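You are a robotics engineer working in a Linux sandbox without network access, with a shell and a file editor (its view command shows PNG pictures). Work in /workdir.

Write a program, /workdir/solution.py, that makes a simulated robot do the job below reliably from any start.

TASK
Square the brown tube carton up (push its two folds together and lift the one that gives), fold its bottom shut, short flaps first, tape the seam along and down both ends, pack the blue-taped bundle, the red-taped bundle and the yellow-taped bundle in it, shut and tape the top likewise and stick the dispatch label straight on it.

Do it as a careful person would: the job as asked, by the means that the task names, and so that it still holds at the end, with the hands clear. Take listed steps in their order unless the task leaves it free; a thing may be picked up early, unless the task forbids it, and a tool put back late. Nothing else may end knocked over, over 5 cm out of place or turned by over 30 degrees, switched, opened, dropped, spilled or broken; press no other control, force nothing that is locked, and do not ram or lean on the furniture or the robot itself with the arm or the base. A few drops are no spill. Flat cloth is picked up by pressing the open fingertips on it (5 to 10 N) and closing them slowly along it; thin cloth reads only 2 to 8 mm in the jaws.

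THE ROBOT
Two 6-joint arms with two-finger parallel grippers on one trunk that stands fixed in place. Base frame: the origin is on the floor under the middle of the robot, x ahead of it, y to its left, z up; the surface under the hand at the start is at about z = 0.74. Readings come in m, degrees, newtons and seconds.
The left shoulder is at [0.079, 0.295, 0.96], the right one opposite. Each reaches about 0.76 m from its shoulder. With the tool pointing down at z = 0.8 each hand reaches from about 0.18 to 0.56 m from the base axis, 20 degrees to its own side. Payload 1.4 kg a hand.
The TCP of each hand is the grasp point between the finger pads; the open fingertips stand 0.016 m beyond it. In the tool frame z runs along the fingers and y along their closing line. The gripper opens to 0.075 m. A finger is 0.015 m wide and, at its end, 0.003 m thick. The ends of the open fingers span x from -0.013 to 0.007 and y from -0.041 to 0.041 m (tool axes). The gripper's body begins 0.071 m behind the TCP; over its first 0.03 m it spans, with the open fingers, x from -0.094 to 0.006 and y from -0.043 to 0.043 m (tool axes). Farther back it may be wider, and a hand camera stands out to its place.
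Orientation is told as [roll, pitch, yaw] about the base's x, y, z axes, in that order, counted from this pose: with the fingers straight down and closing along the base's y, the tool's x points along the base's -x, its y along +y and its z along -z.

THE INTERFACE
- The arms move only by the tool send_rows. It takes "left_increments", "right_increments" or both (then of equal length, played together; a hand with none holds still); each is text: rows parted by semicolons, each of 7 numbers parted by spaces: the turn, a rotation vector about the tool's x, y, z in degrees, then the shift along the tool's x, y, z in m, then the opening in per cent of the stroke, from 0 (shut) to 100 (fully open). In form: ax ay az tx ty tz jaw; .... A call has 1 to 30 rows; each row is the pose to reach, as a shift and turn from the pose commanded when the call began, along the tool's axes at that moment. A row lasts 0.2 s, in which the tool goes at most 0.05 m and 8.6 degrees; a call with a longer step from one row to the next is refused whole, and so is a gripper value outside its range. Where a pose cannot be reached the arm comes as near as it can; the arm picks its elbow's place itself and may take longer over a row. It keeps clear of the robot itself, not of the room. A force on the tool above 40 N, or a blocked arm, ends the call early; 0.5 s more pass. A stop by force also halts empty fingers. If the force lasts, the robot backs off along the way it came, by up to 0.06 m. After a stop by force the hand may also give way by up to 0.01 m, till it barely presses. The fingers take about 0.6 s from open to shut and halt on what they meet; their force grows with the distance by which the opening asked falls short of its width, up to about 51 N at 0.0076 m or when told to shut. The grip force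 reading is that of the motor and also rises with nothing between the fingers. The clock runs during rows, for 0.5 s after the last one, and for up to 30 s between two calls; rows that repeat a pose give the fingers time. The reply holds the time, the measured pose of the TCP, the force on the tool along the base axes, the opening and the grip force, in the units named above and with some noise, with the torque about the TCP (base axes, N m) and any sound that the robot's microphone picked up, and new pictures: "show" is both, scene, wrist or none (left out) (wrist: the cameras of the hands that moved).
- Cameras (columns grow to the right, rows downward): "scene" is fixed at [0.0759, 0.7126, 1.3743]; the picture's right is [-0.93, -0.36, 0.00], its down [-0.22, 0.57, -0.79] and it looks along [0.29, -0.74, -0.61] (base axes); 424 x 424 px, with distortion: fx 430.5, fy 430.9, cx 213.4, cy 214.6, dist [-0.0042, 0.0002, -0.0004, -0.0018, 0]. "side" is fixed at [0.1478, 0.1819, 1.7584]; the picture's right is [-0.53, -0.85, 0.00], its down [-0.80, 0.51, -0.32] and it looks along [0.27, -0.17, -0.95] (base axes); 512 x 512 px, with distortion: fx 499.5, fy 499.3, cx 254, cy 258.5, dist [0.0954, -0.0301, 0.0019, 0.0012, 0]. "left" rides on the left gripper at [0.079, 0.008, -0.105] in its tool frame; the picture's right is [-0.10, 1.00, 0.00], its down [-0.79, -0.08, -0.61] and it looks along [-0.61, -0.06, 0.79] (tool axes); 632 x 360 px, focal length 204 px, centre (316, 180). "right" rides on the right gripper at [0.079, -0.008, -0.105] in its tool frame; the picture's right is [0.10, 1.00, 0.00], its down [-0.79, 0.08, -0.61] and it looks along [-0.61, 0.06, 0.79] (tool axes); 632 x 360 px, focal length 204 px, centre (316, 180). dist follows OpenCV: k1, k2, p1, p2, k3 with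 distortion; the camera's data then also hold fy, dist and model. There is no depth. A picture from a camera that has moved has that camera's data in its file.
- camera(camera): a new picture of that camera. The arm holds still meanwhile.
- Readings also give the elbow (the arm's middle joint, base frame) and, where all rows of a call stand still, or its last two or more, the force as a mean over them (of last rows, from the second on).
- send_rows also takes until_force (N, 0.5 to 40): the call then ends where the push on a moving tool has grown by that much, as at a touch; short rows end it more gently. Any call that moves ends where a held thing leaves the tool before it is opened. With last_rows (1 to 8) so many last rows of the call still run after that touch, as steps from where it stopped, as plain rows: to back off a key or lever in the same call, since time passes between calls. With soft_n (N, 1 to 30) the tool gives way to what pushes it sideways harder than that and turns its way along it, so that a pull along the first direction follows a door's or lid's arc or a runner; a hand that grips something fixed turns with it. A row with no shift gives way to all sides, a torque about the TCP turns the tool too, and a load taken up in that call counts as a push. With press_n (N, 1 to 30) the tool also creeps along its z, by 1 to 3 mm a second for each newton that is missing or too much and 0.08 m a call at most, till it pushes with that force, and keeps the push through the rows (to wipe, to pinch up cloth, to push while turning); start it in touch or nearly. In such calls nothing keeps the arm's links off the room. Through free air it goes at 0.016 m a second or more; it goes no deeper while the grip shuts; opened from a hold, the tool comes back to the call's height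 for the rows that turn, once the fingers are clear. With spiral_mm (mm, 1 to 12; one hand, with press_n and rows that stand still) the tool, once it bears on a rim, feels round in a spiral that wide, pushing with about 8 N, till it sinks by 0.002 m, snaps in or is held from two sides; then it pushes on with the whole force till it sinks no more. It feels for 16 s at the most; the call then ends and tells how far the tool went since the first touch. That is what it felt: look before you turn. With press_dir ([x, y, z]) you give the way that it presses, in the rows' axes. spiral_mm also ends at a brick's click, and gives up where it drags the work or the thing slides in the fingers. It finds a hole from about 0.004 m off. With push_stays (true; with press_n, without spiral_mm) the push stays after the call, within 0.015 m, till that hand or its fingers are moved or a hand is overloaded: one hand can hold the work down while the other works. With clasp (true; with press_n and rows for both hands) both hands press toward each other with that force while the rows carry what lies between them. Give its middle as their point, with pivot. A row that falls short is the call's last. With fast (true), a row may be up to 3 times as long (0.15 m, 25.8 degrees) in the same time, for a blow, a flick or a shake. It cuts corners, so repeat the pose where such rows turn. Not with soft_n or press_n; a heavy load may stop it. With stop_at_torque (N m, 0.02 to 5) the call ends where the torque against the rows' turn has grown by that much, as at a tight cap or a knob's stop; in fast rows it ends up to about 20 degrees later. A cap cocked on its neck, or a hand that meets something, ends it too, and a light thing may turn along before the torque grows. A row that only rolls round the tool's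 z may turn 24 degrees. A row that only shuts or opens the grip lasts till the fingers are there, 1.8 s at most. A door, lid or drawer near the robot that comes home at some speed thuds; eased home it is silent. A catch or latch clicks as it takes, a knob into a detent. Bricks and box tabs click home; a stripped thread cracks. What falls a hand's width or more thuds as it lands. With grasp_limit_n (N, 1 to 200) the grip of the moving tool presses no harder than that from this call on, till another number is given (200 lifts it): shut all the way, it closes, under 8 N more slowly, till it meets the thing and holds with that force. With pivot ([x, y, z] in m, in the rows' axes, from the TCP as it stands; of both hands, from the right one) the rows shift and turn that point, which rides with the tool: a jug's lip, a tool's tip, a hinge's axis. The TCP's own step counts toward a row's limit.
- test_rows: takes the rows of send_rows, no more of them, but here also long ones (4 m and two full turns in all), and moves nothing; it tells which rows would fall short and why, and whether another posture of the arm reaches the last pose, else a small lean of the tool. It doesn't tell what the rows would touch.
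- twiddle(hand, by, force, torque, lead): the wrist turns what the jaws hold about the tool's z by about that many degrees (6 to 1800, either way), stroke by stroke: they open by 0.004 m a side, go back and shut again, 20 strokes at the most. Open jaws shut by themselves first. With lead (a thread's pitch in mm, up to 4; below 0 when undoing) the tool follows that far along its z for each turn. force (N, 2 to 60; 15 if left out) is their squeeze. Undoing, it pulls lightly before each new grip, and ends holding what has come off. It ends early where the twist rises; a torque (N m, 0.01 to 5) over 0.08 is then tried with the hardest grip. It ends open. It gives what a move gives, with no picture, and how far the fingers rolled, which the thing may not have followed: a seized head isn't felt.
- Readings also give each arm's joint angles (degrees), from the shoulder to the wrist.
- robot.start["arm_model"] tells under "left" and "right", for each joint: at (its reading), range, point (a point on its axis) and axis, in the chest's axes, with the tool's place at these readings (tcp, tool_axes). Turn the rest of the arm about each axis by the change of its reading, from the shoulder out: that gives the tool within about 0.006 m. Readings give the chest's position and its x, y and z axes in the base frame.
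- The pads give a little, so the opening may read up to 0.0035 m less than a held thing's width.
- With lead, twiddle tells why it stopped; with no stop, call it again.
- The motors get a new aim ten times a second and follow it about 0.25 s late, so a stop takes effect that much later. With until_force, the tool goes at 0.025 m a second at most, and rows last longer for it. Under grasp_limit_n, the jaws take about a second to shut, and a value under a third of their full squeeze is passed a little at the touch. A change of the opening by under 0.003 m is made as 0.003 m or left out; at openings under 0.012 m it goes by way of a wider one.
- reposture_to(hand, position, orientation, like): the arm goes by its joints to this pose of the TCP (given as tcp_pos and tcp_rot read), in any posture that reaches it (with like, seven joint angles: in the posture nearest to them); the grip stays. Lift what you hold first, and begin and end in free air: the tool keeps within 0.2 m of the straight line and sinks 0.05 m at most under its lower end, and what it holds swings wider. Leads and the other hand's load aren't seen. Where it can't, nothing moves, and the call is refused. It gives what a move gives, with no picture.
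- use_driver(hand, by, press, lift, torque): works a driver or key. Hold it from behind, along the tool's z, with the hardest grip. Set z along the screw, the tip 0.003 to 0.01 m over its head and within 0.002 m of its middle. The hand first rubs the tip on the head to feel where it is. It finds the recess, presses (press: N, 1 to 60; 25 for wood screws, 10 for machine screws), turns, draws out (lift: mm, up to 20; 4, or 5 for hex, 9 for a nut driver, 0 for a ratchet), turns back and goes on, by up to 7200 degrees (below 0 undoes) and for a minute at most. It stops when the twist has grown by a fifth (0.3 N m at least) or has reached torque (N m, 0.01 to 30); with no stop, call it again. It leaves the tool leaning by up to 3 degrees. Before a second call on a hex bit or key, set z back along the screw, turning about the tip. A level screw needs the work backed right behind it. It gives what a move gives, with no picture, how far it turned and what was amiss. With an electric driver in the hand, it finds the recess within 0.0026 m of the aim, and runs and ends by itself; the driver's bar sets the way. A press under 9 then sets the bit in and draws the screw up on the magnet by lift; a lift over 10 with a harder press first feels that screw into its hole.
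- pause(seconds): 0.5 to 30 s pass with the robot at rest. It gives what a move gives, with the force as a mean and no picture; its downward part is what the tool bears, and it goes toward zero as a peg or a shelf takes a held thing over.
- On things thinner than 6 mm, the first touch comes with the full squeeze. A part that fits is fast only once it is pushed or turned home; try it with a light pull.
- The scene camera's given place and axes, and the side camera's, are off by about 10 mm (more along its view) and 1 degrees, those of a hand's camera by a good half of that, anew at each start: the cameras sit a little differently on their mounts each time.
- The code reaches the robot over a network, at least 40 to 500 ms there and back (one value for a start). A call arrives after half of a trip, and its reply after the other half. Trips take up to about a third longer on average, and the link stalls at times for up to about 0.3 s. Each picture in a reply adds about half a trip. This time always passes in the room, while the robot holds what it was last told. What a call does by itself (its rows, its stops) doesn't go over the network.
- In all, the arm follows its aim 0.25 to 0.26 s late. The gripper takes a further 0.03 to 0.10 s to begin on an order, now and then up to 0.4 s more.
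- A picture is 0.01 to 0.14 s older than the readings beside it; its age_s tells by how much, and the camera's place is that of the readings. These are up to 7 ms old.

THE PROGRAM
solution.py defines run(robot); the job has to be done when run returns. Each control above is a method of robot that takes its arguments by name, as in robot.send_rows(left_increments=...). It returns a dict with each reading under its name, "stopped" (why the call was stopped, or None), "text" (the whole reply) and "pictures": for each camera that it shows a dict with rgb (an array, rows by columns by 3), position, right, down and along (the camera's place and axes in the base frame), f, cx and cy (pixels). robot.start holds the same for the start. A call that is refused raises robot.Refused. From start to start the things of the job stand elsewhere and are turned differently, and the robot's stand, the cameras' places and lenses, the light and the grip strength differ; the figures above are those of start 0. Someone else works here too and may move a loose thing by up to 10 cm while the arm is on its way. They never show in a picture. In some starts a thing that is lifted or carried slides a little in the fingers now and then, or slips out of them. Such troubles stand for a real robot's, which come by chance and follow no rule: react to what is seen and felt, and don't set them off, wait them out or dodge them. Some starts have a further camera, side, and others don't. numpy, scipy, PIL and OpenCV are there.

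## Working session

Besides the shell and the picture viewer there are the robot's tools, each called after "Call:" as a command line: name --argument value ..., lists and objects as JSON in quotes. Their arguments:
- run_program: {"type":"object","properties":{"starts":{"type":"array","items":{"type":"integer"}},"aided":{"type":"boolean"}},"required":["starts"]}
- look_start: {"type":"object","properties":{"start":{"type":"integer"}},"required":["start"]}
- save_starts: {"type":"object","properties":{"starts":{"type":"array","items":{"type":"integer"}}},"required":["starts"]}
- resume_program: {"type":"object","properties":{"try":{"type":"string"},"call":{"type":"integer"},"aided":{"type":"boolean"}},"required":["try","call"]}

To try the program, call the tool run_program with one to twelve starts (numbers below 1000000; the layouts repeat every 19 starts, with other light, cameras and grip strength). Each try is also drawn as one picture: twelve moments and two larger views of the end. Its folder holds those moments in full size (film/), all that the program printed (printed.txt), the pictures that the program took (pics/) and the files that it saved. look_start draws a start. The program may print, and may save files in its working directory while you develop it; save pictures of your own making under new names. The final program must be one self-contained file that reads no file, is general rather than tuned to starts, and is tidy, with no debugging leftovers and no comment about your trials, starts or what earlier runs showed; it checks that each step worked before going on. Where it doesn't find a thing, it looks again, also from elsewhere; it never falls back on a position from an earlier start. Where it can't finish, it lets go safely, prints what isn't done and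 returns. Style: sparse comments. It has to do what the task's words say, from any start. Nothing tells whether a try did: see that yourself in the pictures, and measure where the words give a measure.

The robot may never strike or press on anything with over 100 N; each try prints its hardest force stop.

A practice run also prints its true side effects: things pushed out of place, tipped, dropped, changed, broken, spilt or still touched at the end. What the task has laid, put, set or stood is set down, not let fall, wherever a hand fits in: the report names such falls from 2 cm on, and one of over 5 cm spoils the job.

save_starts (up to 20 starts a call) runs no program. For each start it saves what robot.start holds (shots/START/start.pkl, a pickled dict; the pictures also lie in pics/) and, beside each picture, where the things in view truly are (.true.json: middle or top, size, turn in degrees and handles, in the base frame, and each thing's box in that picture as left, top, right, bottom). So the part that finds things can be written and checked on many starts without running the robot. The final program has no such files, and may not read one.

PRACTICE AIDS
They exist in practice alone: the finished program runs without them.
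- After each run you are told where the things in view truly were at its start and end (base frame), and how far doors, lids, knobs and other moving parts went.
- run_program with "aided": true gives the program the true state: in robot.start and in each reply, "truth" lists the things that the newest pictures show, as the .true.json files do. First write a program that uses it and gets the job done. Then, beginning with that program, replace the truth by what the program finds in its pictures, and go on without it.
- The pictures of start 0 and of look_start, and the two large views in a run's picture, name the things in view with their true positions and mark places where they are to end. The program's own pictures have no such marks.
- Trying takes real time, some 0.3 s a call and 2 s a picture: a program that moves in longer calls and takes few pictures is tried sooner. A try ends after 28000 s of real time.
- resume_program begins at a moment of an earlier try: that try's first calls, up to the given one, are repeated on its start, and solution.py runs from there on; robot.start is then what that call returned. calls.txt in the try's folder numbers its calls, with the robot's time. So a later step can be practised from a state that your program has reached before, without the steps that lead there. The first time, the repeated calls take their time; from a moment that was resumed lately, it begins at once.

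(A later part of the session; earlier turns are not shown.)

```bash
cd /workdir && cat src/80_closing.py | head -c 29000
```

```text
# ---------------------------------------------------------------- folding the flaps

FOLDING_SPOTS = dict(x=(0.28, 0.39, 0.58), y=(-0.2, 0.02, 0.25), yaw=(65, 97, 125))
TAPING_SPOTS = dict(x=(0.28, 0.44, 0.62), y=(-0.32, -0.04, 0.25), yaw=(100, 145, 185))


class Folding(Opening):
    @plan(swing=(-20, 0, 20), lean=(66, 72, 76), along=(-0.02, 0, 0.02))
    def creasing(self, carton, k, c):
        hand, R = "left" if k else "right", carton.wall(k).R @ aim(c.swing, c.lean)

        def edge(angle):
            return with_point(EDGE, carton.flap(k, angle) @ vec(0, c.along, FLAP - 0.002), R)

        arm = self.stance(hand, edge(column(0, 0, 40, 80)).moved(z=column(0.04, 0, 0, 0)))
        ease = least(self.ease(arm), 10 + self.ease(arm, avoid=[*carton.walls(), carton.leaf(1), carton.leaf(3)]))
        return SimpleNamespace(ease=ease, hand=hand, edge=edge, ready={hand: (edge(carton.flaps[k]).moved(z=0.04), 0)})

    def crease(self, k):
        """From across the carton, the fingers' sloping edge bears down on a short flap, which slides inward along it."""
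        m = self.prepare(self.creasing, k)
        hand, first = m.hand, self.carton.flaps[k]
        angles = np.linspace(first, 82, 9)
        down = m.edge(angles)
        self.move(0.1, **{hand: m.edge(first).moved(z=0.008)})
        self.move(0.05, **{hand: pushing(hand, down, np.interp(angles - first, (0, 10, 35), (3, 5, 7))[:, None] * down.R[:, 0], EDGE)})
        jammed = norm(self.felt(hand, EDGE)) > 11
        self.move(0.1, **{hand: [m.edge(vec(65, 45, 25)), m.edge(10).moved(z=0.04)]})
        if jammed:
            self.leaning = {1: -3, 3: -3}
            raise Trouble("a short flap has caught on a long one")
        self.bend(**{OTHER[hand]: 52})
        self.review([hand], *self.guesses())

    def bend(self, **angles):
        self.place(self.carton.but(flaps=[angles.get(name, angle) for name, angle in zip(SIDES, self.carton.flaps)]))

    # ------------------------------------------------------------ the long flaps, pinched

    def pinching(self, carton, k, hand, c, last):
        side, first = 1 if (k == 3) == (hand == "left") else -1, carton.flaps[k]
        astride = np.clip((SPAN[k] + 0.012 - c.along - 0.045 * sin(c.lean)) / 0.008, 0, 1)
        rise = astride * np.maximum(0, 0.037 - 0.045 * cos(c.lean))

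        def grip(angle, at=carton.at, off=0.0):
            """Right off, the fingers are past the flap's end or else over its edge."""
            return pinch(carton.but(at=at).flap(k, angle), side * c.along, 0.058 + off * rise, -side, c.lean).along(z=-0.045 * off)

        arm = self.stance(hand, grip(first + column(0, 0, 0.5, 1) * (last - first), off=column(1, 0, 0, 0)), 20)
        ease = self.ease(arm, avoid=[carton.leaf(4 - k)], touch=[*carton.walls(), carton.leaf(0), carton.leaf(2)])
        return SimpleNamespace(ease=ease, k=k, hand=hand, grip=grip, ready={hand: (grip(first, off=1), 40)})

    def roll(self, m, angles, down):
        self.move(0.05, 20, **{m.hand: pushing(m.hand, m.grip(vec(*angles), self.carton.at), -np.reshape(down, (-1, 1)) * UP)})
        if not 0.001 < self.width(m.hand) < 0.008:
            raise Trouble("the flap is not in the fingers")

    def nip(self, m):
        self.move(0.06, **{m.hand: m.grip(self.carton.flaps[m.k])})
        self.grip(m.hand, 0)
        self.roll(m, [self.carton.flaps[m.k]], 0)

    def leave(self, m, angle):
        self.move(0.05, 20, **{m.hand: m.grip(angle, self.carton.at)})
        self.grip(m.hand, 30)
        self.move(0.08, **{m.hand: m.grip(angle, self.carton.at, 1)})
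        self.bend(**{SIDES[m.k]: angle})
        self.review([m.hand], *self.guesses())

    @plan(lean=(40, 74, 95), along=(0.07, 0.088, 0.1), swing=(-8, 0, 18), last=(56, 75, 75))
    def trapping(self, carton, c):
        def across(angle, lean, out=0.0):
            return with_point(LENS, carton.flap(2, angle).moved(z=CARD) @ vec(0.002 + out, -0.015, 0.058), carton.frame.R @ aim(c.swing, lean))

        m = self.pinching(carton, 3, "left", c, c.last)
        m.across, m.away = across, across(90, 46).moved(*np.moveaxis(toward(carton.at, column(0, -0.05), column(0.015, 0.03), column(0.03, 0.1)), -1, 0))
        right = self.stance("right", across(column(40, 70, 100, 100), column(72, 78, 40, 40), column(0.035, 0, 0, 0)))
        m.ease = least(m.ease, 8 + self.ease(self.stance("left", m.grip(column(0, 0, 0, 40))), right), self.ease(self.stance("right", m.away)))
        m.ready["right"] = (across(carton.flaps[2] - 8, 72, 0.03), 0)
        return m

    def trap(self):
        """The right hand holds both short flaps down, with its tip and its camera, while the left rolls the far flap over them."""
        m = self.prepare(self.trapping)
        self.nip(m)
        angles, leans, forces = np.array([(40, 72, 0), (55, 75, 3), (70, 78, 4), (85, 78, 4), (90, 62, 4), (95, 46, 5), (100, 40, 5)], float).T
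        self.move(0.05, 20, right=pushing("right", m.across(angles, leans), -forces[:, None] * self.carton.flap(2, angles).R[..., 0], LENS))
        self.roll(m, np.linspace(self.carton.flaps[3], 40, 5), 7)
        self.move(0.1, right=m.away)
        self.roll(m, (*np.linspace(48, m.c.last, 4), m.c.last, 50, 42), (7, 8, 9, 9, 9, 5, 2.5))
        self.bend(left=86, right=86)
        self.leave(m, 32)

    @plan(lean=(20, 74, 95), along=(0.04, 0.088, 0.1), last=(56, 68, 68))
    def rolling(self, carton, k, hand, c):
        return self.pinching(carton, k, hand, c, c.last)

    def roll_in(self, k, hand):
        m = self.prepare(self.rolling, k, hand)
        self.nip(m)
        self.roll(m, (*np.linspace(self.carton.flaps[k], m.c.last, 8), m.c.last, 50, 40), (6, 8, *[9] * 7, 5, 2))
        self.leave(m, 30)

    @plan(lean=(-10, 45, 85), along=(-0.02, 0.05, 0.09))
    def spreading(self, carton, k, hand, c):
        m = self.pinching(carton, k, hand, c, -30)
        arm = self.stance(hand, m.grip(carton.flaps[k], off=column(1, 0.5, 0)), 40)
        m.ease = least(m.ease, self.ease(arm, avoid=[carton.leaf(0), carton.leaf(2)]))
        return m

    def spread(self, k, hand):
        """Bends a long flap outward, out of the short flaps' way."""
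        m = self.prepare(self.spreading, k, hand)
        self.leaning[k] += 5
        self.nip(m)
        self.roll(m, (0, -10, -20, -30, -30, -15), (3, 5, 7, 7, 7, 3))
        self.leave(m, -5)

    @plan(lean=(10, 74, 95), along=(0.03, 0.088, 0.1))
    def hauling(self, carton, k, hand, goal, c):
        angle = 48 * (carton.flaps[k] > 15)
        m, on_way = self.pinching(carton, k, hand, c, angle), carton.but(at=carton.at.blend(goal, column(0.25, 0.5, 0.75, 1)))
        arms = self.stance(hand, m.grip(angle, on_way.at)), self.stance(hand, m.grip(carton.flaps[k], goal, column(0, 1)), 30)
        m.ease, m.angle = least(m.ease, *map(self.ease, arms), self.room(on_way.bulk(0.06)), 2 * self.support(on_way.bulk()) + 90), angle
        return m

    def haul(self, k, hand, goal):
        """Takes the carton along by a flap; an open tube would be drawn askew, so it is carried."""
        m = self.prepare(self.hauling, k, hand, goal)
        lifted = not m.angle and not self.carton.sealed
        self.nip(m)
        for _ in range(3):
            at = self.carton.at
            far, turned = at.gap(goal)
            if far < 0.008 and turned < 2.5:
                break
            pull = 5.0 * self.carton.sealed * unit(goal.p - at.p) * min(1.0, far / 0.01) + (1.0 if lifted else -2.5) * UP
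            on_way = m.grip(m.angle, at.blend(goal, np.linspace(0, 1, 9))).moved(z=0.015 * lifted)
            self.move(0.06, 20, **{hand: pushing(hand, on_way, pull)})
            self.place(self.carton.but(at=goal))
            self.roll(m, [m.angle], 0 if lifted else 2.5)
            grip, tool, angle = goal.inv() @ m.grip(m.angle, goal), self.tool(hand), self.carton.flaps[k]
            yaw = (tool @ grip.inv()).yaw
            self.place(self.carton.but(at=spot(*(tool.p - rz(yaw) @ grip.p)[:2], yaw)))
            self.bend(**{SIDES[k]: m.angle})
            if not self.inspect([hand], 1.5):
                raise Trouble("the carton has not followed")
            self.bend(**{SIDES[k]: angle})
        self.leave(m, self.carton.flaps[k])

    def stands_well(self, uses, enough=5, **ranges):
        """Tells whether the open carton's spot suits these uses; if not, hauls it to a better one."""
        eases = {(k, hand): self.best(self.hauling, self.carton, k, hand, self.carton.at).ease for k in (3, 1) for hand in HANDS}
        k, hand = (3, "left") if eases[3, "left"] > 5 else max(eases, key=eases.get)
        return self.well_placed(uses, enough, self.hauling, self.haul, k, hand, **ranges)

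    @plan(along=(-0.06, 0, 0.06, 2), left_swing=(-88, 45, 88, 1), right_swing=(-88, 45, 88, 1), left_lean=(15, 40, 70), right_lean=(15, 40, 70))
    def flattening(self, carton, c):
        def tip(hand, share, out=0.0):
            k, along, R = (3, c.along, aim(180 + c.left_swing, c.left_lean)) if hand == "left" else (1, -c.along, aim(180 + c.right_swing, c.right_lean))
            flap = carton.flap(k, carton.flaps[k] + share * (90 - carton.flaps[k]))
            return with_point(TIP, flap @ vec(0.005 + out, along, 0.052), carton.wall(k).R @ R), -flap.R[..., 0]

        arms = [self.stance(hand, tip(hand, column(0, 0, 1), column(0.025, 0, 0))[0]) for hand in HANDS]
        return SimpleNamespace(ease=self.ease(*arms, touch=carton.boxes()), tip=tip, ready={hand: (tip(hand, 0, 0.025)[0], 0) for hand in HANDS})

    def flatten(self):
        """Pressed right down from both sides at once, the long flaps spring back less far."""
        m = self.prepare(self.flattening)
        shares, forces = column(0, 0.2, 0.4, 0.6, 0.8, 1, 1, 1, 0.7, 0.45, 0.3), column(0, 2.5, 5, 7, 8, 10, 13, 13, 5, 1.5, 0)
        paths = {hand: m.tip(hand, shares) for hand in HANDS}
        self.move(0.05, **{hand: [pushing(hand, pose, forces[..., None] * inward), m.tip(hand, 0.3, 0.035)[0]] for hand, (pose, inward) in paths.items()})
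        self.bend(near=50, far=50)
        self.review(HANDS, *self.guesses())

    def folding_uses(self, carton):
        creased = carton.but(at=carton.at.turned(rz(0 if carton.sealed else -5)), flaps=CREASED)
        return [(self.creasing, carton, 2), (self.creasing, carton, 0), (self.trapping, creased)]


# ---------------------------------------------------------------- taping

NOSE = ROLLER + GUN_MIDDLE * UP
GUN_UPRIGHT = np.array([[-1.0, 0, 0], [0, 0, 1], [0, 1, 0]])

# Where the roller's axis is when it touches an end wall or the top, and how far down the ends it goes.
END, TOP, LOWEST = LENGTH / 2 + CARD + 0.012, CARD / 2 + 0.012, -0.058

# The roller's way: place along the seam, height, the gun's tilt, and the push along and down. It rounds the edges lightly.
ONTO_THE_END = [(-END - 0.015, LOWEST, 75, 0, 0), (-END, LOWEST, 75, 1, 0), (-END, LOWEST, 75, 5.2, 0), (-END, -0.033, 75, 5.2, 0)]
OFF_THE_END = [(-END, -0.033, 75, 1, 0), (-END - 0.015, -0.033, 75, 0, 0)]
UP_THE_END = [(-END, -0.015, 75, 5.2, 0)]
ABOVE_THE_TOP = [(-END, -0.014, 75, 1, 0), (-END, 0.009, 75, 0, 0), (-0.128, TOP + 0.004, 75, 0, 0), (-0.114, TOP + 0.004, 74, 0, 0)]
ONTO_THE_TOP = [(-0.11, TOP, 73, 0, 1), (-0.105, TOP, 73, 0, 7.5), (-0.065, TOP, 72, 0, 7.5), (-0.025, TOP, 70, 0, 7.5)]
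ALONG_THE_TOP = [(0.02, TOP, 60, 0, 7.5), (0.06, TOP, 48, 0, 7.5), (0.095, TOP, 38, 0, 7.5)]
OVER_THE_EDGE = [(0.109, TOP, 35, 0, 7), (0.109, TOP, 35, 0, 1), (0.133, TOP + 0.002, 32, 0, 0), (END + 0.008, 0.004, 30, 0, 0), (END + 0.008, -0.012, 30, 0, 0)]
ROUND_THE_EDGE = [(END, -0.012, 30, -1, 0), (END, -0.014, 30, -5.7, 0), (END, -0.026, 30, -5.7, 0)]
DOWN_THE_END = [(END, LOWEST, 30, -5.7, 0)]
CUTTING = [(END, LOWEST, tilt, -5, 0) for tilt in (44, 52, 58, 64)]

# The joints' friction sets the roller this far aside where it turns toward the top or the last end.
DRIFT = 0.0045

# The left fingers gather the long flaps: their height, their push and their opening. They brace a share of their push against the roller's.
GATHERING = [(0.062, 0, 100), (0.045, 6, 100), (0.035, 9, 75), (0.025, 11, 58), (0.015, 11, 45), (0.008, 11, 35)]
BRACE = 0.13
GUN_SPOTS = dict(x=(0.22, 0.75), y=(-0.65, 0.0), yaw=(-60, 150))
GUN_LEANS = (-18, -9, 0, 10)


def gun_grip(backward, lean, along=-0.061):
    return Pose(vec(along, -0.017, GUN_MIDDLE - 0.006), aim(180 * backward, lean))


class Taping(Folding):
    def gun_room(self, carton, at):
        boxes = GUN.boxes(at)
        clear = [8 + 1000 * carton.bulk(FLAP).distance(box.points((3, 2, 1))).min(-1) for box in boxes]
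        return least(*clear, *[self.room(box, [GUN.name]) for box in boxes], self.support(Box(at, (-0.03, -0.04, 0), (0.09, 0.05, 0))))

    @plan(along=(-0.14, -0.075, -0.07, 8), lean=(-10, 10, 50))
    def turning(self, at, goal, c):
        grip, on_way = gun_grip(False, c.lean, c.along), at.blend(goal, column(0, 0, 0.33, 0.66, 1, 1))
        arm = self.stance("right", on_way.moved(z=column(0.05, 0, 0, 0, 0, 0.05)) @ grip, GUN.jaw)
        ease = least(self.ease(arm, avoid=self.boxes["carton"], without=[GUN.name]) + 5, self.gun_room(self.carton, at.blend(goal, column(0.33, 0.66, 1))),
                     2 * self.stance("right", at @ grip, GUN.jaw).gap(Box(at, (-0.02, -0.043, 0), (0.09, 0.064, 0.056))) - 6)
        return SimpleNamespace(ease=ease, grip=grip, ready={"right": ((at @ grip).moved(z=0.05), GUN.jaw)})

    @plan(lean=(GUN_LEANS[0], 0, GUN_LEANS[-1]))
    def wielding(self, at, later, c):
        grip = gun_grip(True, c.lean)
        arm = self.stance("right", at.moved(z=column(0.08, 0)) @ grip, GUN.jaw)
        ease = least(self.ease(arm, avoid=self.boxes["carton"], without=[GUN.name]), np.interp(c.lean, GUN_LEANS, later))
        return SimpleNamespace(ease=ease, grip=grip, ready={"right": ((at @ grip).moved(z=0.06), GUN.jaw)})

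    def turn_gun(self, goal):
        """Draws the gun along the table by its handle."""
        grip = self.grasp(GUN, self.turning, goal).grip
        at = self.at[GUN.name]
        self.hold("right", grip, GUN.balls, GUN.weight / 3)
        self.move(0.05, 20, right=at.blend(goal, np.linspace(0, 1, 5)) @ grip)
        self.hold("right")
        self.exact(0.003, right=goal @ grip)
        self.lay(GUN, goal)

    def gun_spot(self, uses, yaw):
        wished = (*self.at[GUN.name].p[:2], yaw)
        return self.best_spot(uses, **{name: (low, wish, high) for (name, (low, high)), wish in zip(GUN_SPOTS.items(), wished)})

    def bring_gun(self, goal):
        """Where one draw will not do, it takes two."""
        at = self.at[GUN.name]
        direct = self.best(self.turning, at, goal).ease
        if direct < 0:
            halfway, ease = self.gun_spot(lambda via: [(self.turning, at, via), (self.turning, via, goal)], at.yaw)
            if ease > direct + 3:
                self.turn_gun(halfway)
        self.turn_gun(goal)

    def take_gun(self):
        """Taping needs the hand the other way round on the handle than the gun's place allows, so it is turned first."""
        at, later = self.at[GUN.name], [self.best(self.taping, self.carton, lean=lean).ease for lean in GUN_LEANS]
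        ease = self.best(self.wielding, at, later).ease
        if ease < min(6, max(later) - 4):
            goal, better = self.gun_spot(lambda goal: [(self.turning, at, goal), (self.wielding, goal, later)], 65)
            if better < 0:
                goal, better = self.gun_spot(lambda goal: [(self.turning, goal, goal), (self.wielding, goal, later)], 65)
            if max(ease, better) < 0 and not self.cramped:
                self.cramped = True
                raise Trouble("the carton leaves no room for the gun")
            if better > ease + 4:
                self.bring_gun(goal)
        self.lift(GUN, self.wielding, later)

    @plan(lean=(-12, 0, 12), astride_at=(0.05, 0.06, 0.085), astride_swing=(-25, 0, 25), astride_lean=(30, 40, 72),
          aside_at=(-0.05, 0.01, 0.04), aside_off=(0.02, 0.02, 0.045), aside_swing=(-25, 30, 85), aside_lean=(15, 35, 72))
    def taping(self, carton, c):
        frame, grip = carton.frame, self.grips.get(GUN.name) or gun_grip(True, c.lean)
        usual = self.grips.get(GUN.name) or gun_grip(True, np.mean(c.lean))
        held = np.column_stack([usual.inv() @ GUN.balls[:, :3], GUN.balls[:, 3]])

        def gun(x, z, tilt, y=0.0):
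            return frame @ with_point(NOSE, vec(x, y, np.maximum(z, LOWEST + 0.006 * carton.sealed)), ry(-np.asarray(tilt)) @ GUN_UPRIGHT) @ grip

        def astride(z):
            off_middle = FLAP * (sin(carton.flaps[3]) - sin(carton.flaps[1])) / 2 * np.clip(z / 0.045, 0, 1)
            return frame @ with_point(TIP, vec(c.astride_at, off_middle, z), aim(180 + c.astride_swing, c.astride_lean))

        def aside(z, out=0.0):
            return frame @ with_point(TIP, vec(c.aside_at, -np.maximum(c.aside_off, out), z), aim(90 + c.aside_swing, c.aside_lean))

        def orders_apart(holding, way, slant):
            x, z, tilt, along, down = [column(*values) for values in zip(*way)]
            right = strained("right", solve("right", gun(x, z, tilt))[0], toward(carton.at, along, 0, -down), usual.inv() @ NOSE)
            left = Stance("left", strained("left", solve("left", holding)[0], column(8, 16)[..., None, None] * toward(carton.at, slant, 0, -1)), 35)
            return *Stance("right", right, 29).apart(left), *left.gap(TRUNK[0])

        early = self.stance("right", gun(column(-0.175, -END, -0.122, -0.03), column(0, LOWEST, TOP, TOP), column(75, 75, 72, 70)), 29, held)
        late = self.stance("right", gun(column(-0.03, 0.04, 0.1, END + 0.008, END, END, END + 0.035), column(TOP, TOP, TOP, 0.004, LOWEST, LOWEST, -0.05),
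                                        column(70, 55, 35, 30, 30, 57, 57)), 29, held)
        ease = least(self.ease(early, self.stance("left", astride(column(0.09, 0.005, 0.005, 0.03)), 50)),
                     self.ease(late, self.stance("left", aside(column(0.04, 0.04, 0, 0, 0, 0, 0), column(0.085, 0.085, 0, 0, 0, 0, 0)))),
                     *orders_apart(astride(0.005), ONTO_THE_END[-1:] + ONTO_THE_TOP[-1:], 0),
                     *orders_apart(aside(0), OVER_THE_EDGE[:2] + ROUND_THE_EDGE[1:2] + DOWN_THE_END + CUTTING[1:2], BRACE))
        return SimpleNamespace(ease=ease, gun=gun, astride=astride, aside=aside, roller=grip.inv() @ NOSE,
                               ready={"right": (gun(-0.175, 0, 75), 0), "left": (astride(0.09), 100)})

    @plan(x=(0.3, 0.55, 0.75, 0), y=(-0.55, -0.25, 0.0, 0), yaw=(30, 65, 100, 0), **taping.ranges)
    def cramped_taping(self, carton, c):
        """Taping, together with a spot beside the carton from which to take the gun up."""
        at = spot(c.x, c.y, c.yaw)
        arm = self.stance("right", at.moved(z=column(0.08, 0)) @ gun_grip(True, c.lean), GUN.jaw)
        return SimpleNamespace(ease=least(self.taping(carton, c).ease, self.ease(arm, avoid=carton.boxes(), without=[GUN.name]), self.gun_room(carton, at)))

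    def pressed(self, m, way):
        x, z, tilt, along, down = np.array(way, float).T
        y = np.where(np.hypot(along, down) > 2, *self.trim[::-1]) - self.off_seam
        return pushing("right", m.gun(x, z, tilt, y), toward(self.carton.at, self.firmness * along, 0, -down), m.roller)

    def draw(self, m, way, speed=0.035):
        """Leads the roller along a way, steering out its sideways error. Gives the sounds: tape rips as it is laid, and snaps when cut or torn.

        An uncut strip would drag the carton along, so a stop does not end the way."""
        self.sounds = []
        for k, step in enumerate(way):
            hold = norm(self.felt("left"))
            try:
                self.move(speed, 15, right=self.pressed(m, [step]))
            except Trouble:
                self.stops += 1
                if self.stops > 4 or not self.holds(GUN):
                    raise
                self.settle(*HANDS)
                if hold > 3:
                    self.bear_down("left", max(3, 0.8 * hold), self.pressed(m, way[k:]))
                continue
            error = (self.carton.frame.inv() @ self.tool("right") @ m.roller)[1] + self.off_seam
            self.trim[int(np.hypot(*step[3:]) > 2)] -= np.clip(0.6 * error, -0.006, 0.006)
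        return self.sounds

    def sight_gun(self):
        """How far to the side of its reckoned place the left camera, looking along the seam, sees the gun."""
        views, gun, frame = self.views_of_load("right", "left"), self.tool("right") @ self.grips[GUN.name].inv(), self.carton.frame
        roll = adjust(lambda v: GUN.shapes(gun.moved(*v)), np.zeros(3), (0.008,) * 3, views, (14, 7, 4, 3))
        seam = frame.inv() @ self.fit(self.carton, views, 1, (8, 5, 3)).carton.frame @ vec(-END, 0, 0)
        return np.clip(roll.values @ frame.R[:, 1] - seam[1], -0.012, 0.012) if roll.matched > 12 else 0.0

    def follow(self, m, axis, touched):
        """Takes the carton to be where the roller touches it: it may have slid, and the reckoning is a little off."""
        error = (self.carton.frame.inv() @ self.tool("right") @ m.roller)[axis] - touched
        self.place(self.carton.but(at=self.carton.at.along(*np.clip(error, -0.012, (0.05, 0, 0.012)) * np.eye(3)[axis])))
        return self.suited(self.taping, self.carton, m.c)

    def straddle(self, step, *given, **paths):
        """A step of the left hand is tried twice: the flaps may slip out from between its fingers, which stops a move but does no harm."""
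        try:
            step(*given, **paths)
        except Trouble:
            self.settle(*HANDS)
            step(*given, **paths)

    def tape(self):
        """The left hand holds the long flaps down, then the carton, while the right draws the gun up, along and down."""
        self.take_gun()
        self.lay_tape()

    def start_strip(self, m):
        """The tape takes only where the roller is well in line with the seam."""
        seen = self.off_seam
        for self.off_seam in (seen, seen + 0.009, seen - 0.009):
            sounds = self.draw(m, ONTO_THE_END[:2]) + self.draw(m, ONTO_THE_END[2:], 0.022)
            if "rip" in sounds:
                return sounds
            self.draw(m, OFF_THE_END)
        self.firmness = min(1.3, self.firmness + 0.1)
        raise Trouble("the tape does not take")

    def lay_tape(self):
        m, hold = self.prepare(self.taping), 14 if self.carton.sealed else 20
        self.check_grip(GUN)
        m = self.suited(self.taping, self.carton, m.c)
        self.off_seam, self.trim, self.stops = self.sight_gun(), np.zeros(2), 0
        for z, down, jaw in GATHERING if min(self.carton.flaps[1::2]) < 78 else [(0.012, 0, 35), (0.003, 5, 35)]:
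            self.straddle(self.move, 0.05, jaw={"left": jaw}, left=pushing("left", m.astride(z), -down * UP))
        self.straddle(self.bear_down, "left", hold, self.pressed(m, ONTO_THE_END), toward(self.carton.at, -BRACE))
        foot, up = self.start_strip(m), self.draw(m, UP_THE_END, 0.02)
        m = self.follow(m, 0, -END)
        top = self.draw(m, ABOVE_THE_TOP[:1])
        self.straddle(self.bear_down, "left", 12, self.pressed(m, ABOVE_THE_TOP + ONTO_THE_TOP))
        top += self.draw(m, ABOVE_THE_TOP[1:])
        self.trim -= DRIFT
        top += self.draw(m, ONTO_THE_TOP)
        self.straddle(self.move, 0.1, left=[m.astride(0.01), m.astride(0.035).along(z=-0.012)])
        self.straddle(self.move, 0.15, jaw={"left": 0}, left=m.aside(0.04, 0.085))
        self.place(self.carton.but(flaps=SHUT))
        self.inspect(["left"])
        top += self.draw(self.suited(self.taping, self.carton, m.c), ONTO_THE_TOP[-1:] + ALONG_THE_TOP)
        m = self.follow(m, 2, TOP)
        self.straddle(self.move, 0.1, left=[m.aside(0.025), m.aside(0.008), pushing("left", m.aside(0.002), -4 * UP)])
        self.straddle(self.bear_down, "left", hold, self.pressed(m, OVER_THE_EDGE + ROUND_THE_EDGE + DOWN_THE_END + CUTTING), toward(self.carton.at, BRACE))
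        top += self.draw(m, OVER_THE_EDGE)
        self.trim[0] -= DRIFT
        down, tail = self.draw(m, ROUND_THE_EDGE, 0.03), self.draw(m, DOWN_THE_END, 0.02)
        cut = any("snap" in self.draw(m, [step]) for step in CUTTING)
        self.draw(m, [(END, LOWEST, 52, 0, 0), (END + 0.035, LOWEST + 0.01, 57, 0, 0)])
        self.move(0.2, left=[m.aside(0.005), m.aside(0.05)])
        self.place(self.carton.but(at=spot(*self.carton.at.p[:2], self.carton.at.yaw)))
        laid = [part.count("rip") >= pieces for part, pieces in ((foot + up, 2), (top, 8), (down + tail, 2))]
        self.strip_whole = cut and all(laid) and "snap" not in up + top + down
        self.rest("left")
        self.lay(GUN, self.at[GUN.name])
        self.review(["left"], *self.guesses())
        if not self.taped():
            self.firmness = min(1.3, self.firmness + 0.1)
            raise Trouble("the tape does not run along the seam and down both ends")

    def taped(self):
        return self.strip_whole and min(self.carton.flaps) > 78

    def shut(self):
        left, near, right, far = self.carton.flaps
        if min(left, right) < 70:
            k = 2 if right < 25 else 0 if left < 25 else None
            leaning = [n for n, allowed in self.leaning.items() if self.carton.flaps[n] > allowed]
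            if k is not None and leaning and max(near, far) < 25:
                hand = max(HANDS, key=lambda hand: self.best(self.spreading, self.carton, leaning[0], hand).ease)
                if self.stands_well(lambda carton: [(self.spreading, carton, leaning[0], hand)], 0, **FOLDING_SPOTS):
                    self.spread(leaning[0], hand)
            elif k is not None and far < 15:
                if self.stands_well(lambda carton: [(self.creasing, carton, k)], 0, **FOLDING_SPOTS):
                    self.crease(k)
            elif self.stands_well(lambda carton: [(self.trapping, carton)], 2, **FOLDING_SPOTS):
                self.trap()
        elif min(near, far) < 15:
            k = 1 if near < far else 3
            hand = max(HANDS, key=lambda hand: self.best(self.rolling, self.carton, k, hand).ease)
            if self.stands_well(lambda carton: [(self.rolling, carton, k, hand)], 2, **FOLDING_SPOTS):
                self.roll_in(k, hand)
        elif self.stands_well(lambda carton: [(self.cramped_taping if self.cramped else self.taping, carton), (self.flattening, carton)], 5, **TAPING_SPOTS):
            self.flatten() if sin(near) + sin(far) < 1.38 else self.tape()

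    def folding_spot(self, lying, hand, *more):
        def uses(at):
            upright = Carton(at, 90, OPEN, lying.sealed)
            return [*self.folding_uses(upright), (self.standing, lying, hand, at), *[(method, upright) for method in more]]

        return self.best_spot(uses, **FOLDING_SPOTS)

    def raise_up(self, *more):
        if self.carton.corner < 68:
            return self.open_up()
        hand = "right" if self.best(self.grasping, self.carton, "right").ease > 5 else max(HANDS, key=lambda hand: self.best(self.grasping, self.carton, hand).ease)
        self.stand(hand, self.folding_spot(self.carton, hand, *more)[0])

    def stand_up(self, *more):
        self.persist(lambda: not isinstance(self.carton, Lying), lambda: self.raise_up(*more))

    def close(self):
        self.strip_whole, self.cramped, self.firmness = False, False, 1.1 if self.carton.sealed else 1.0
        self.leaning = dict.fromkeys((1, 3), 6.5 if self.carton.sealed else 3.4)
        self.persist(self.taped, self.shut, 8)
```

```bash
cd /workdir && cat src/80_closing.py | tail -c +29001
```

```text
(no output)
```

```bash
cd /workdir && cat src/90_packing.py src/95_run.py
```

```text
# ---------------------------------------------------------------- turning the carton over

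class Turning(Taping):
    @plan(swing=(-20, 10, 50), left_lean=(50, 65, 78), camera=EITHER, right_lean=(40, 55, 68))
    def toppling(self, carton, c):
        foot = carton.wall(3).along(CARD / 2, 0, -carton.height)

        def left(angle, height, out=0.0):
            return with_point(TIP, foot.turned(ry(angle)) @ vec(out, 0, height), foot.R @ aim(180 + c.swing, c.left_lean, 90 * sign(c.camera)))

        def right(angle, out=0.0):
            return with_point(TIP, foot.turned(ry(angle)) @ vec(-0.167 - out, 0, 0.155), foot.R @ ry(0.3 * angle) @ aim(0, c.right_lean))

        lying = Lying(carton.at.turned(rz(180)).along(y=0.2), 90, OPEN, True)
        lefts = left(column(0, 20, 45, 80, 82), column(0.045, 0.045, 0.15, 0.155, 0.24), column(0.03, 0, 0, 0, 0))
        ease = least(self.ease(self.stance("left", lefts), self.stance("right", right(column(0, 20, 45, 45, 45), column(0.03, 0, 0, 0, 0)), 90)),
                     self.room(Box(foot, (-0.17, -0.125, 0), (0.185, 0.125, 0.17))), self.room(Box(foot, (-0.1, -0.125, 0.1), (0.12, 0.125, 0.25))),
                     self.support(Box(foot, (0, -0.11, 0), (0.185, 0.11, 0))) + 5)
        return SimpleNamespace(ease=ease, left=left, right=right, lying=lying, ready={"left": (left(0, 0.045, 0.03), 0), "right": (right(0, 0.03), 90)})

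    def topple(self):
        """The right hand tips the carton over; the left first stops its foot, then catches it and lets it down."""
        m, upright = self.prepare(self.toppling), self.carton
        first = vec(0, 5, 10, 15, 20)
        self.move(0.05, left=m.left(0, 0.045, 0.003), right=m.right(0, 0.004))
        self.move(0.05, left=m.left(first, 0.045), right=m.right(first))
        self.move(0.12, left=[m.left(20, 0.045, 0.02), m.left(45, 0.15)])
        self.move(0.05, right=m.right(vec(25, 30, 35, 40, 45)))
        self.move(0.06, left=[m.left(vec(55, 65), 0.15), m.left(vec(72, 80), 0.155), m.left(82, 0.24)])
        self.place(m.lying)
        self.review(HANDS, upright)

    def lay_down(self):
        def uses(carton):
            return [(self.toppling, carton), (self.grasping, Lying(carton.at.turned(rz(180)).along(y=0.2), 90, OPEN, True), "right")]

        if self.well_placed(uses, 10, self.sliding, self.slide, x=(0.3, 0.43, 0.6), y=(-0.32, -0.13, 0.1), yaw=(140, 178, 215)):
            self.topple()

    def turn_over(self):
        self.persist(lambda: isinstance(self.carton, Lying), self.lay_down)


# ---------------------------------------------------------------- packing

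# The hand's way in: its place along the carton, its height over the table, and its shares of the lean and of the way to a slot.
WAY_IN = np.array([(-0.015, 0.265, 1, 0), (-0.015, 0.225, 1, 0), (0.004, 0.215, 0.75, 0), (0.002, 0.185, 0, 0), (0, 0.13, 0, 0),
                   (0, 0.09, 0, 0.46), (0, 0.055, 0, 1), (0, 0.036, 0, 1)])


class Packing(Turning):
    @plan(lean=(10, 20, 24), near_tilt=(3, 10, 17, 1), far_tilt=(-26, -18, -12, 1), middle_tilt=(-14, -2, 6, 1))
    def packing(self, carton, c):
        slots = (0.041, c.near_tilt), (-0.047, c.far_tilt), (-0.003, c.middle_tilt)

        def put(slot, along, height, leant, aside):
            across, tilt = slots[slot]
            return carton.at @ Pose(vec(along, aside * across, height), rx(aside * tilt) @ aim(180, leant * c.lean))

        above = self.stance("left", put(0, *WAY_IN[[0, 2, 3]].T[..., None]))
        inside = [self.stance("left", put(slot, *WAY_IN[6:].T[..., None])) for slot in range(3)]
        ease = least(*map(self.ease, [above, *inside]), *[15 + arm.gap(carton.leaf(k), FINGERS) for arm in inside for k in range(4)])
        return SimpleNamespace(ease=ease, put=put, ready={"left": (put(0, *WAY_IN[0]), 0)})

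    def put_in(self, bundle, slot):
        if self.best(self.taking, self.at[bundle.name], bundle, lean=(0, 0, 0)).ease < 5:
            self.park(bundle)
        self.lift(bundle, self.taking, bundle, lean=(0, 0, 0))
        m, meant = self.prepare(self.packing), self.grips[bundle.name]
        self.check_grip(bundle)
        way = (m.put(slot, *WAY_IN.T) @ meant.inv() @ self.grips[bundle.name]).listed()
        self.move(0.06, left=way[:-1])
        self.set_down(bundle, way[-1], 62)
        self.at[bundle.name] = spot(*way[-1].p[:2], self.carton.at.yaw)
        self.move(0.1, left=[way[-1].along(z=-0.04), m.put(slot, 0, vec(0.14, 0.2, 0.245), vec(0, 0.25, 0.75), 0)])

    def lies_inside(self, bundle):
        return self.carton.bulk().distance(self.at[bundle.name].p[None] + 0.03 * UP) < -0.01

    def shows_inside(self, bundle):
        points = self.carton.at @ vec(*np.meshgrid(np.arange(-0.1, 0.1, 0.005), np.arange(-0.075, 0.076, 0.005)), 0.035)
        return (evidence(self.shoot("left"), bundle.in_shade, points) > 0.3).sum() > 6

    def confirm_packed(self, bundle):
        if not self.shows_inside(bundle):
            self.peer("left", self.carton.at.p, slope=(70, 85, 89), distance=(0.26, 0.32, 0.45), avoid=self.wary(0.03))
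            if not self.shows_inside(bundle):
                self.look_for(bundle)
        if not self.lies_inside(bundle):
            raise Trouble("the %s is not in the carton" % bundle.name)
        self.boxes.pop(bundle.name, None)
        self.packed.append(bundle.name)

    def advance_packing(self, bundle, slot):
        if self.lies_inside(bundle):
            self.confirm_packed(bundle)
        elif self.stands_well(lambda carton: [(self.packing, carton)], 3, **FOLDING_SPOTS):
            self.put_in(bundle, slot)

    def pack(self):
        self.packed = []
        for slot, bundle in enumerate(BUNDLES):
            self.persist(lambda: bundle.name in self.packed, lambda: self.advance_packing(bundle, slot))


# ---------------------------------------------------------------- labelling

LABEL_BALLS = np.array([(x, y, LABEL_HEIGHT - 0.008 - 0.35 * (x + 0.045), 0.016) for x in (-0.02, 0.01, 0.04) for y in (-0.024, 0, 0.024)])
NIPPED = vec(0.012 - LABEL_HALF[0], 0, 0)


class Labelling(Packing):
    @plan(swing=(-35, 0, 35, 8), lean=(58, 70, 80), camera=EITHER, end=EITHER, along=(-0.04, 0, 0.04, 8), pad_yaw=(-180, 0, 180, 0), pad_lean=(5, 35, 65))
    def labelling(self, carton, hand, c):
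        place = carton.frame @ Pose(vec(c.along, 0.038, CARD / 2), rz(90 + 90 * sign(c.end)))

        def grip(lean, ahead=0.0, up=0.0):
            return with_point(TIP, NIPPED + vec(ahead, 0, up), aim(c.swing, lean, 90 * sign(c.camera)))

        def taken(back=0.0, up=0.0):
            return self.at[LABEL.name] @ grip(c.lean, -back, LABEL_HEIGHT + up)

        def laid(ahead, up, slid=Pose()):
            return place @ slid.inv() @ grip(c.lean - 5, ahead - 0.005, up)

        def pad(up):
            return place @ with_point(TIP, vec(0.025, 0, up), aim(c.pad_yaw, c.pad_lean))

        taking = self.stance(hand, taken(column(0.035, 0, 0.04), column(0.01, 0, 0.07)), 35)
        laying = self.stance(hand, laid(column(0.02, 0, -0.04), column(0.09, 0.006, 0.025)))
        ease = least(self.ease(taking, avoid=[carton.bulk()], without=[LABEL.name]), 10 + laying.gap(carton.bulk(), FINGERS),
                     self.ease(laying, self.stance(OTHER[hand], pad(column(0.11, 0, 0)), 30)))
        return SimpleNamespace(ease=ease, grip=grip, taken=taken, laid=laid, pad=pad, place=place, ready={hand: (taken(0.035, 0.01), 35)})

    def label_shows(self, views, at):
        """The fit of a label that lies flat at about this pose, or None."""
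        fit = adjust(lambda v: LABEL.shapes(at @ spot(*v, z=-LABEL_HEIGHT)), (0, 0, 0), (0.01, 0.01, 5), views, (20, 10, 5, 3))
        return fit if fit.share > 0.5 and fit.matched > 20 else None

    def label_in_hand(self, hand, flat):
        """How the drooping label is shifted and turned in the fingers."""
        def sheet(v):
            at = flat @ spot(*v[:3], z=0) @ Pose(NIPPED, ry(v[3]) @ rx(v[4]))
            edges = [at @ vec(x, vec(-1, 1) * LABEL_HALF[1], -v[5] * x * x) for x in np.linspace(-0.012, 0.102, 4)]
            return [("white", [np.vstack(pair) for pair in zip(edges, edges[1:])])]

        other = OTHER[hand]
        self.peer(other, flat.p, slope=(45, 70, 89), distance=(0.17, 0.22, 0.4), avoid=self.wary(0.03))
        fit = adjust(sheet, (0, 0, 0, 0, 0, 1), (0.004, 0.004, 5, 8, 6, 1), self.views_of_load(hand, other, *self.fixed), (20, 10, 5, 3))
        return spot(*fit.values[:3], z=0) if fit.share > 0.6 and fit.matched > 20 else Pose()

    def take_label(self, hand, m):
        self.stand_by(m)
        if not self.check(LABEL, hand):
            return False
        at = self.at[LABEL.name]
        seen = adjust(lambda v: LABEL.shapes(at @ spot(*v)), np.zeros(4), (0.02, 0.02, 4, 0.02), self.shoot(hand), (14, 8, 4, 3))
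        if seen.share > 0.5 and norm(seen.values[:2]) < 0.02:
            self.at[LABEL.name] = at @ spot(*seen.values)
        self.exact(**{hand: m.taken(-self.deeper)})
        self.grip(hand, 0)
        self.move(0.06, **{hand: m.taken(vec(0.01, 0.04, 0.05), vec(0.015, 0.07, 0.12))})
        self.hold(hand, m.grip(m.c.lean, up=LABEL_HEIGHT), LABEL_BALLS)
        if self.label_shows(self.views_of_load(hand, hand, *self.fixed), self.at[LABEL.name].moved(z=LABEL_HEIGHT)):
            self.hold(hand)
            self.deeper = (self.deeper + 0.005) % 0.02
            return False
        self.label = "in hand"
        return True

    def lay_label(self, hand, m):
        """One hand lays the label down, far end first, and lets go of it once the other presses on it."""
        other = OTHER[hand]
        self.go(hand, m.laid(0.02, 0.09), 0.15)
        self.grip(other, 30)
        slid = self.label_in_hand(hand, self.tool(hand) @ m.grip(90).inv())
        self.go(other, m.pad(0.11))
        self.inspect(HANDS)
        m = self.suited(self.labelling, self.carton, hand, m.c)
        self.label = "laid"
        self.hold(hand)
        self.move(0.04, **{hand: m.laid(vec(0.02, 0.017, 0.012, 0.006, 0), vec(0.09, 0.06, 0.04, 0.02, 0.006), slid)})
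        self.move(0.06, **{other: [m.pad(0.03), m.pad(0.004), pushing(other, m.pad(0), -5 * UP)]})
        self.grip(hand, 20)
        self.move(0.04, **{hand: m.laid(vec(-0.025, -0.04), vec(0.012, 0.025), slid)})
        self.move(0.06, **{other: [m.pad(0.003), m.pad(0.09)]})
        self.rest(other, hand)

    def advance_label(self):
        carton = self.carton
        if self.label == "laid":
            return self.wipe(carton.frame @ self.label_place)
        if self.label == "on feeder":
            self.labeller = max(HANDS, key=lambda hand: self.best(self.labelling, carton, hand).ease)
        hand, m = self.labeller, self.best(self.labelling, carton, self.labeller, **self.label_grip)
        if self.label == "on feeder" and m.ease < 5:
            for hand in HANDS:
                goal, ease = self.best_spot(lambda at: [(self.labelling, carton.but(at=at), hand), (self.sliding, carton, at)],
                                            x=(0.3, carton.at.p[0], 0.6), y=(-0.3, carton.at.p[1], 0.25), yaw=(100, carton.at.yaw % 360, 200))
                if ease > m.ease + 5:
                    return self.slide(goal)
        if self.label == "in hand" or self.take_label(self.labeller, m):
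            self.label_grip = {name: getattr(m.c, name) for name in ("swing", "lean", "camera")}
            self.label_place = carton.frame.inv() @ m.place
            self.lay_label(self.labeller, m)

    def stick(self):
        self.label, self.label_grip, self.deeper = "on feeder", {}, 0.0
        self.persist(lambda: self.label == "rubbed down", self.advance_label, 8)
        place = self.carton.frame @ self.label_place
        self.rest("left")
        self.peer("right", place.p, slope=(50, 75, 89), avoid=self.wary(0.03))
        fit = self.label_shows(self.shoot("right", *self.fixed), place)
        if not fit or abs(fit.values[2]) > 8:
            raise Trouble("the label does not lie straight on the carton")

    @plan(turn=(-25, 0, 25), end=EITHER, lean=(-10, 15, 45), hold_at=(-0.1, 0, 0.1, 1), hold_yaw=(-180, 0, 180, 0), hold_lean=(10, 45, 65))
    def wiping(self, carton, hand, place, c):
        def pad(along, up):
            return place @ with_point(TIP, vec(along * sign(c.end), 0, up), aim(90 - 90 * sign(c.end) + c.turn, c.lean))

        def steady(up):
            return carton.frame @ with_point(TIP, vec(c.hold_at, -0.068, up), aim(c.hold_yaw, c.hold_lean))

        arms = self.stance(hand, pad(column(0.05, 0.05, -0.05), column(0.05, 0, 0)), 75), self.stance(OTHER[hand], steady(column(0.05, 0, 0)))
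        return SimpleNamespace(ease=self.ease(*arms), pad=pad, steady=steady, ready={hand: (pad(0.045, 0.05), 25), OTHER[hand]: (steady(0.05), 0)})

    def wipe(self, place):
        """One hand steadies the carton while the other rubs the label down."""
        hand = max(HANDS, key=lambda hand: self.best(self.wiping, self.carton, hand, place).ease)
        other, m = OTHER[hand], self.best(self.wiping, self.carton, hand, place)
        self.stand_by(m)
        self.move(0.08, **{other: [m.steady(0.006), pushing(other, m.steady(0.002), -5 * UP)]})
        self.bear_down(other, 10)
        for jaw in (25, 70):
            self.move(0.08, jaw={hand: jaw}, **{hand: [m.pad(0.048, 0.015), m.pad(0.048, 0.003)]})
            self.move(0.05, **{hand: [pushing(hand, m.pad(vec(0.048, -0.052), 0), -4 * UP), m.pad(-0.052, 0.015)]})
        self.move(0.08, **{hand: m.pad(0.045, 0.05), other: [m.steady(0.006), m.steady(0.05)]})
        self.label = "rubbed down"

    def gun_at_home(self):
        far, turned = self.at[GUN.name].gap(self.homes[GUN.name]) if GUN.name in self.homes else (0, 0)
        return far < 0.025 and turned < 12

    def finish(self):
        self.persist(self.gun_at_home, lambda: self.bring_gun(self.homes[GUN.name]))
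        self.rest()

    def give_up(self):
        for step in (self.free_hands, self.finish):
            try:
                step()
            except (Trouble, self.robot.Refused):
                pass


# ---------------------------------------------------------------- the job

def run(robot):
    job = Labelling(robot)
    steps = [("find the things", job.survey), ("clear the work place", job.clear_table), ("square the carton up", job.square_up),
             ("stand it bottom up", job.stand_up), ("shut and tape the bottom", job.close), ("turn the carton over", job.turn_over),
             ("stand it top up", lambda: job.stand_up(job.packing)), ("pack the bundles", job.pack), ("shut and tape the top", job.close),
             ("stick the label on", job.stick), ("put the tape gun back", job.finish)]
    for k, (_, step) in enumerate(steps):
        try:
            step()
        except (Trouble, robot.Refused) as trouble:
            print("Not done: %s. Reason: %s." % ("; ".join(name for name, _ in steps[k:]), trouble))
            return job.give_up()
```

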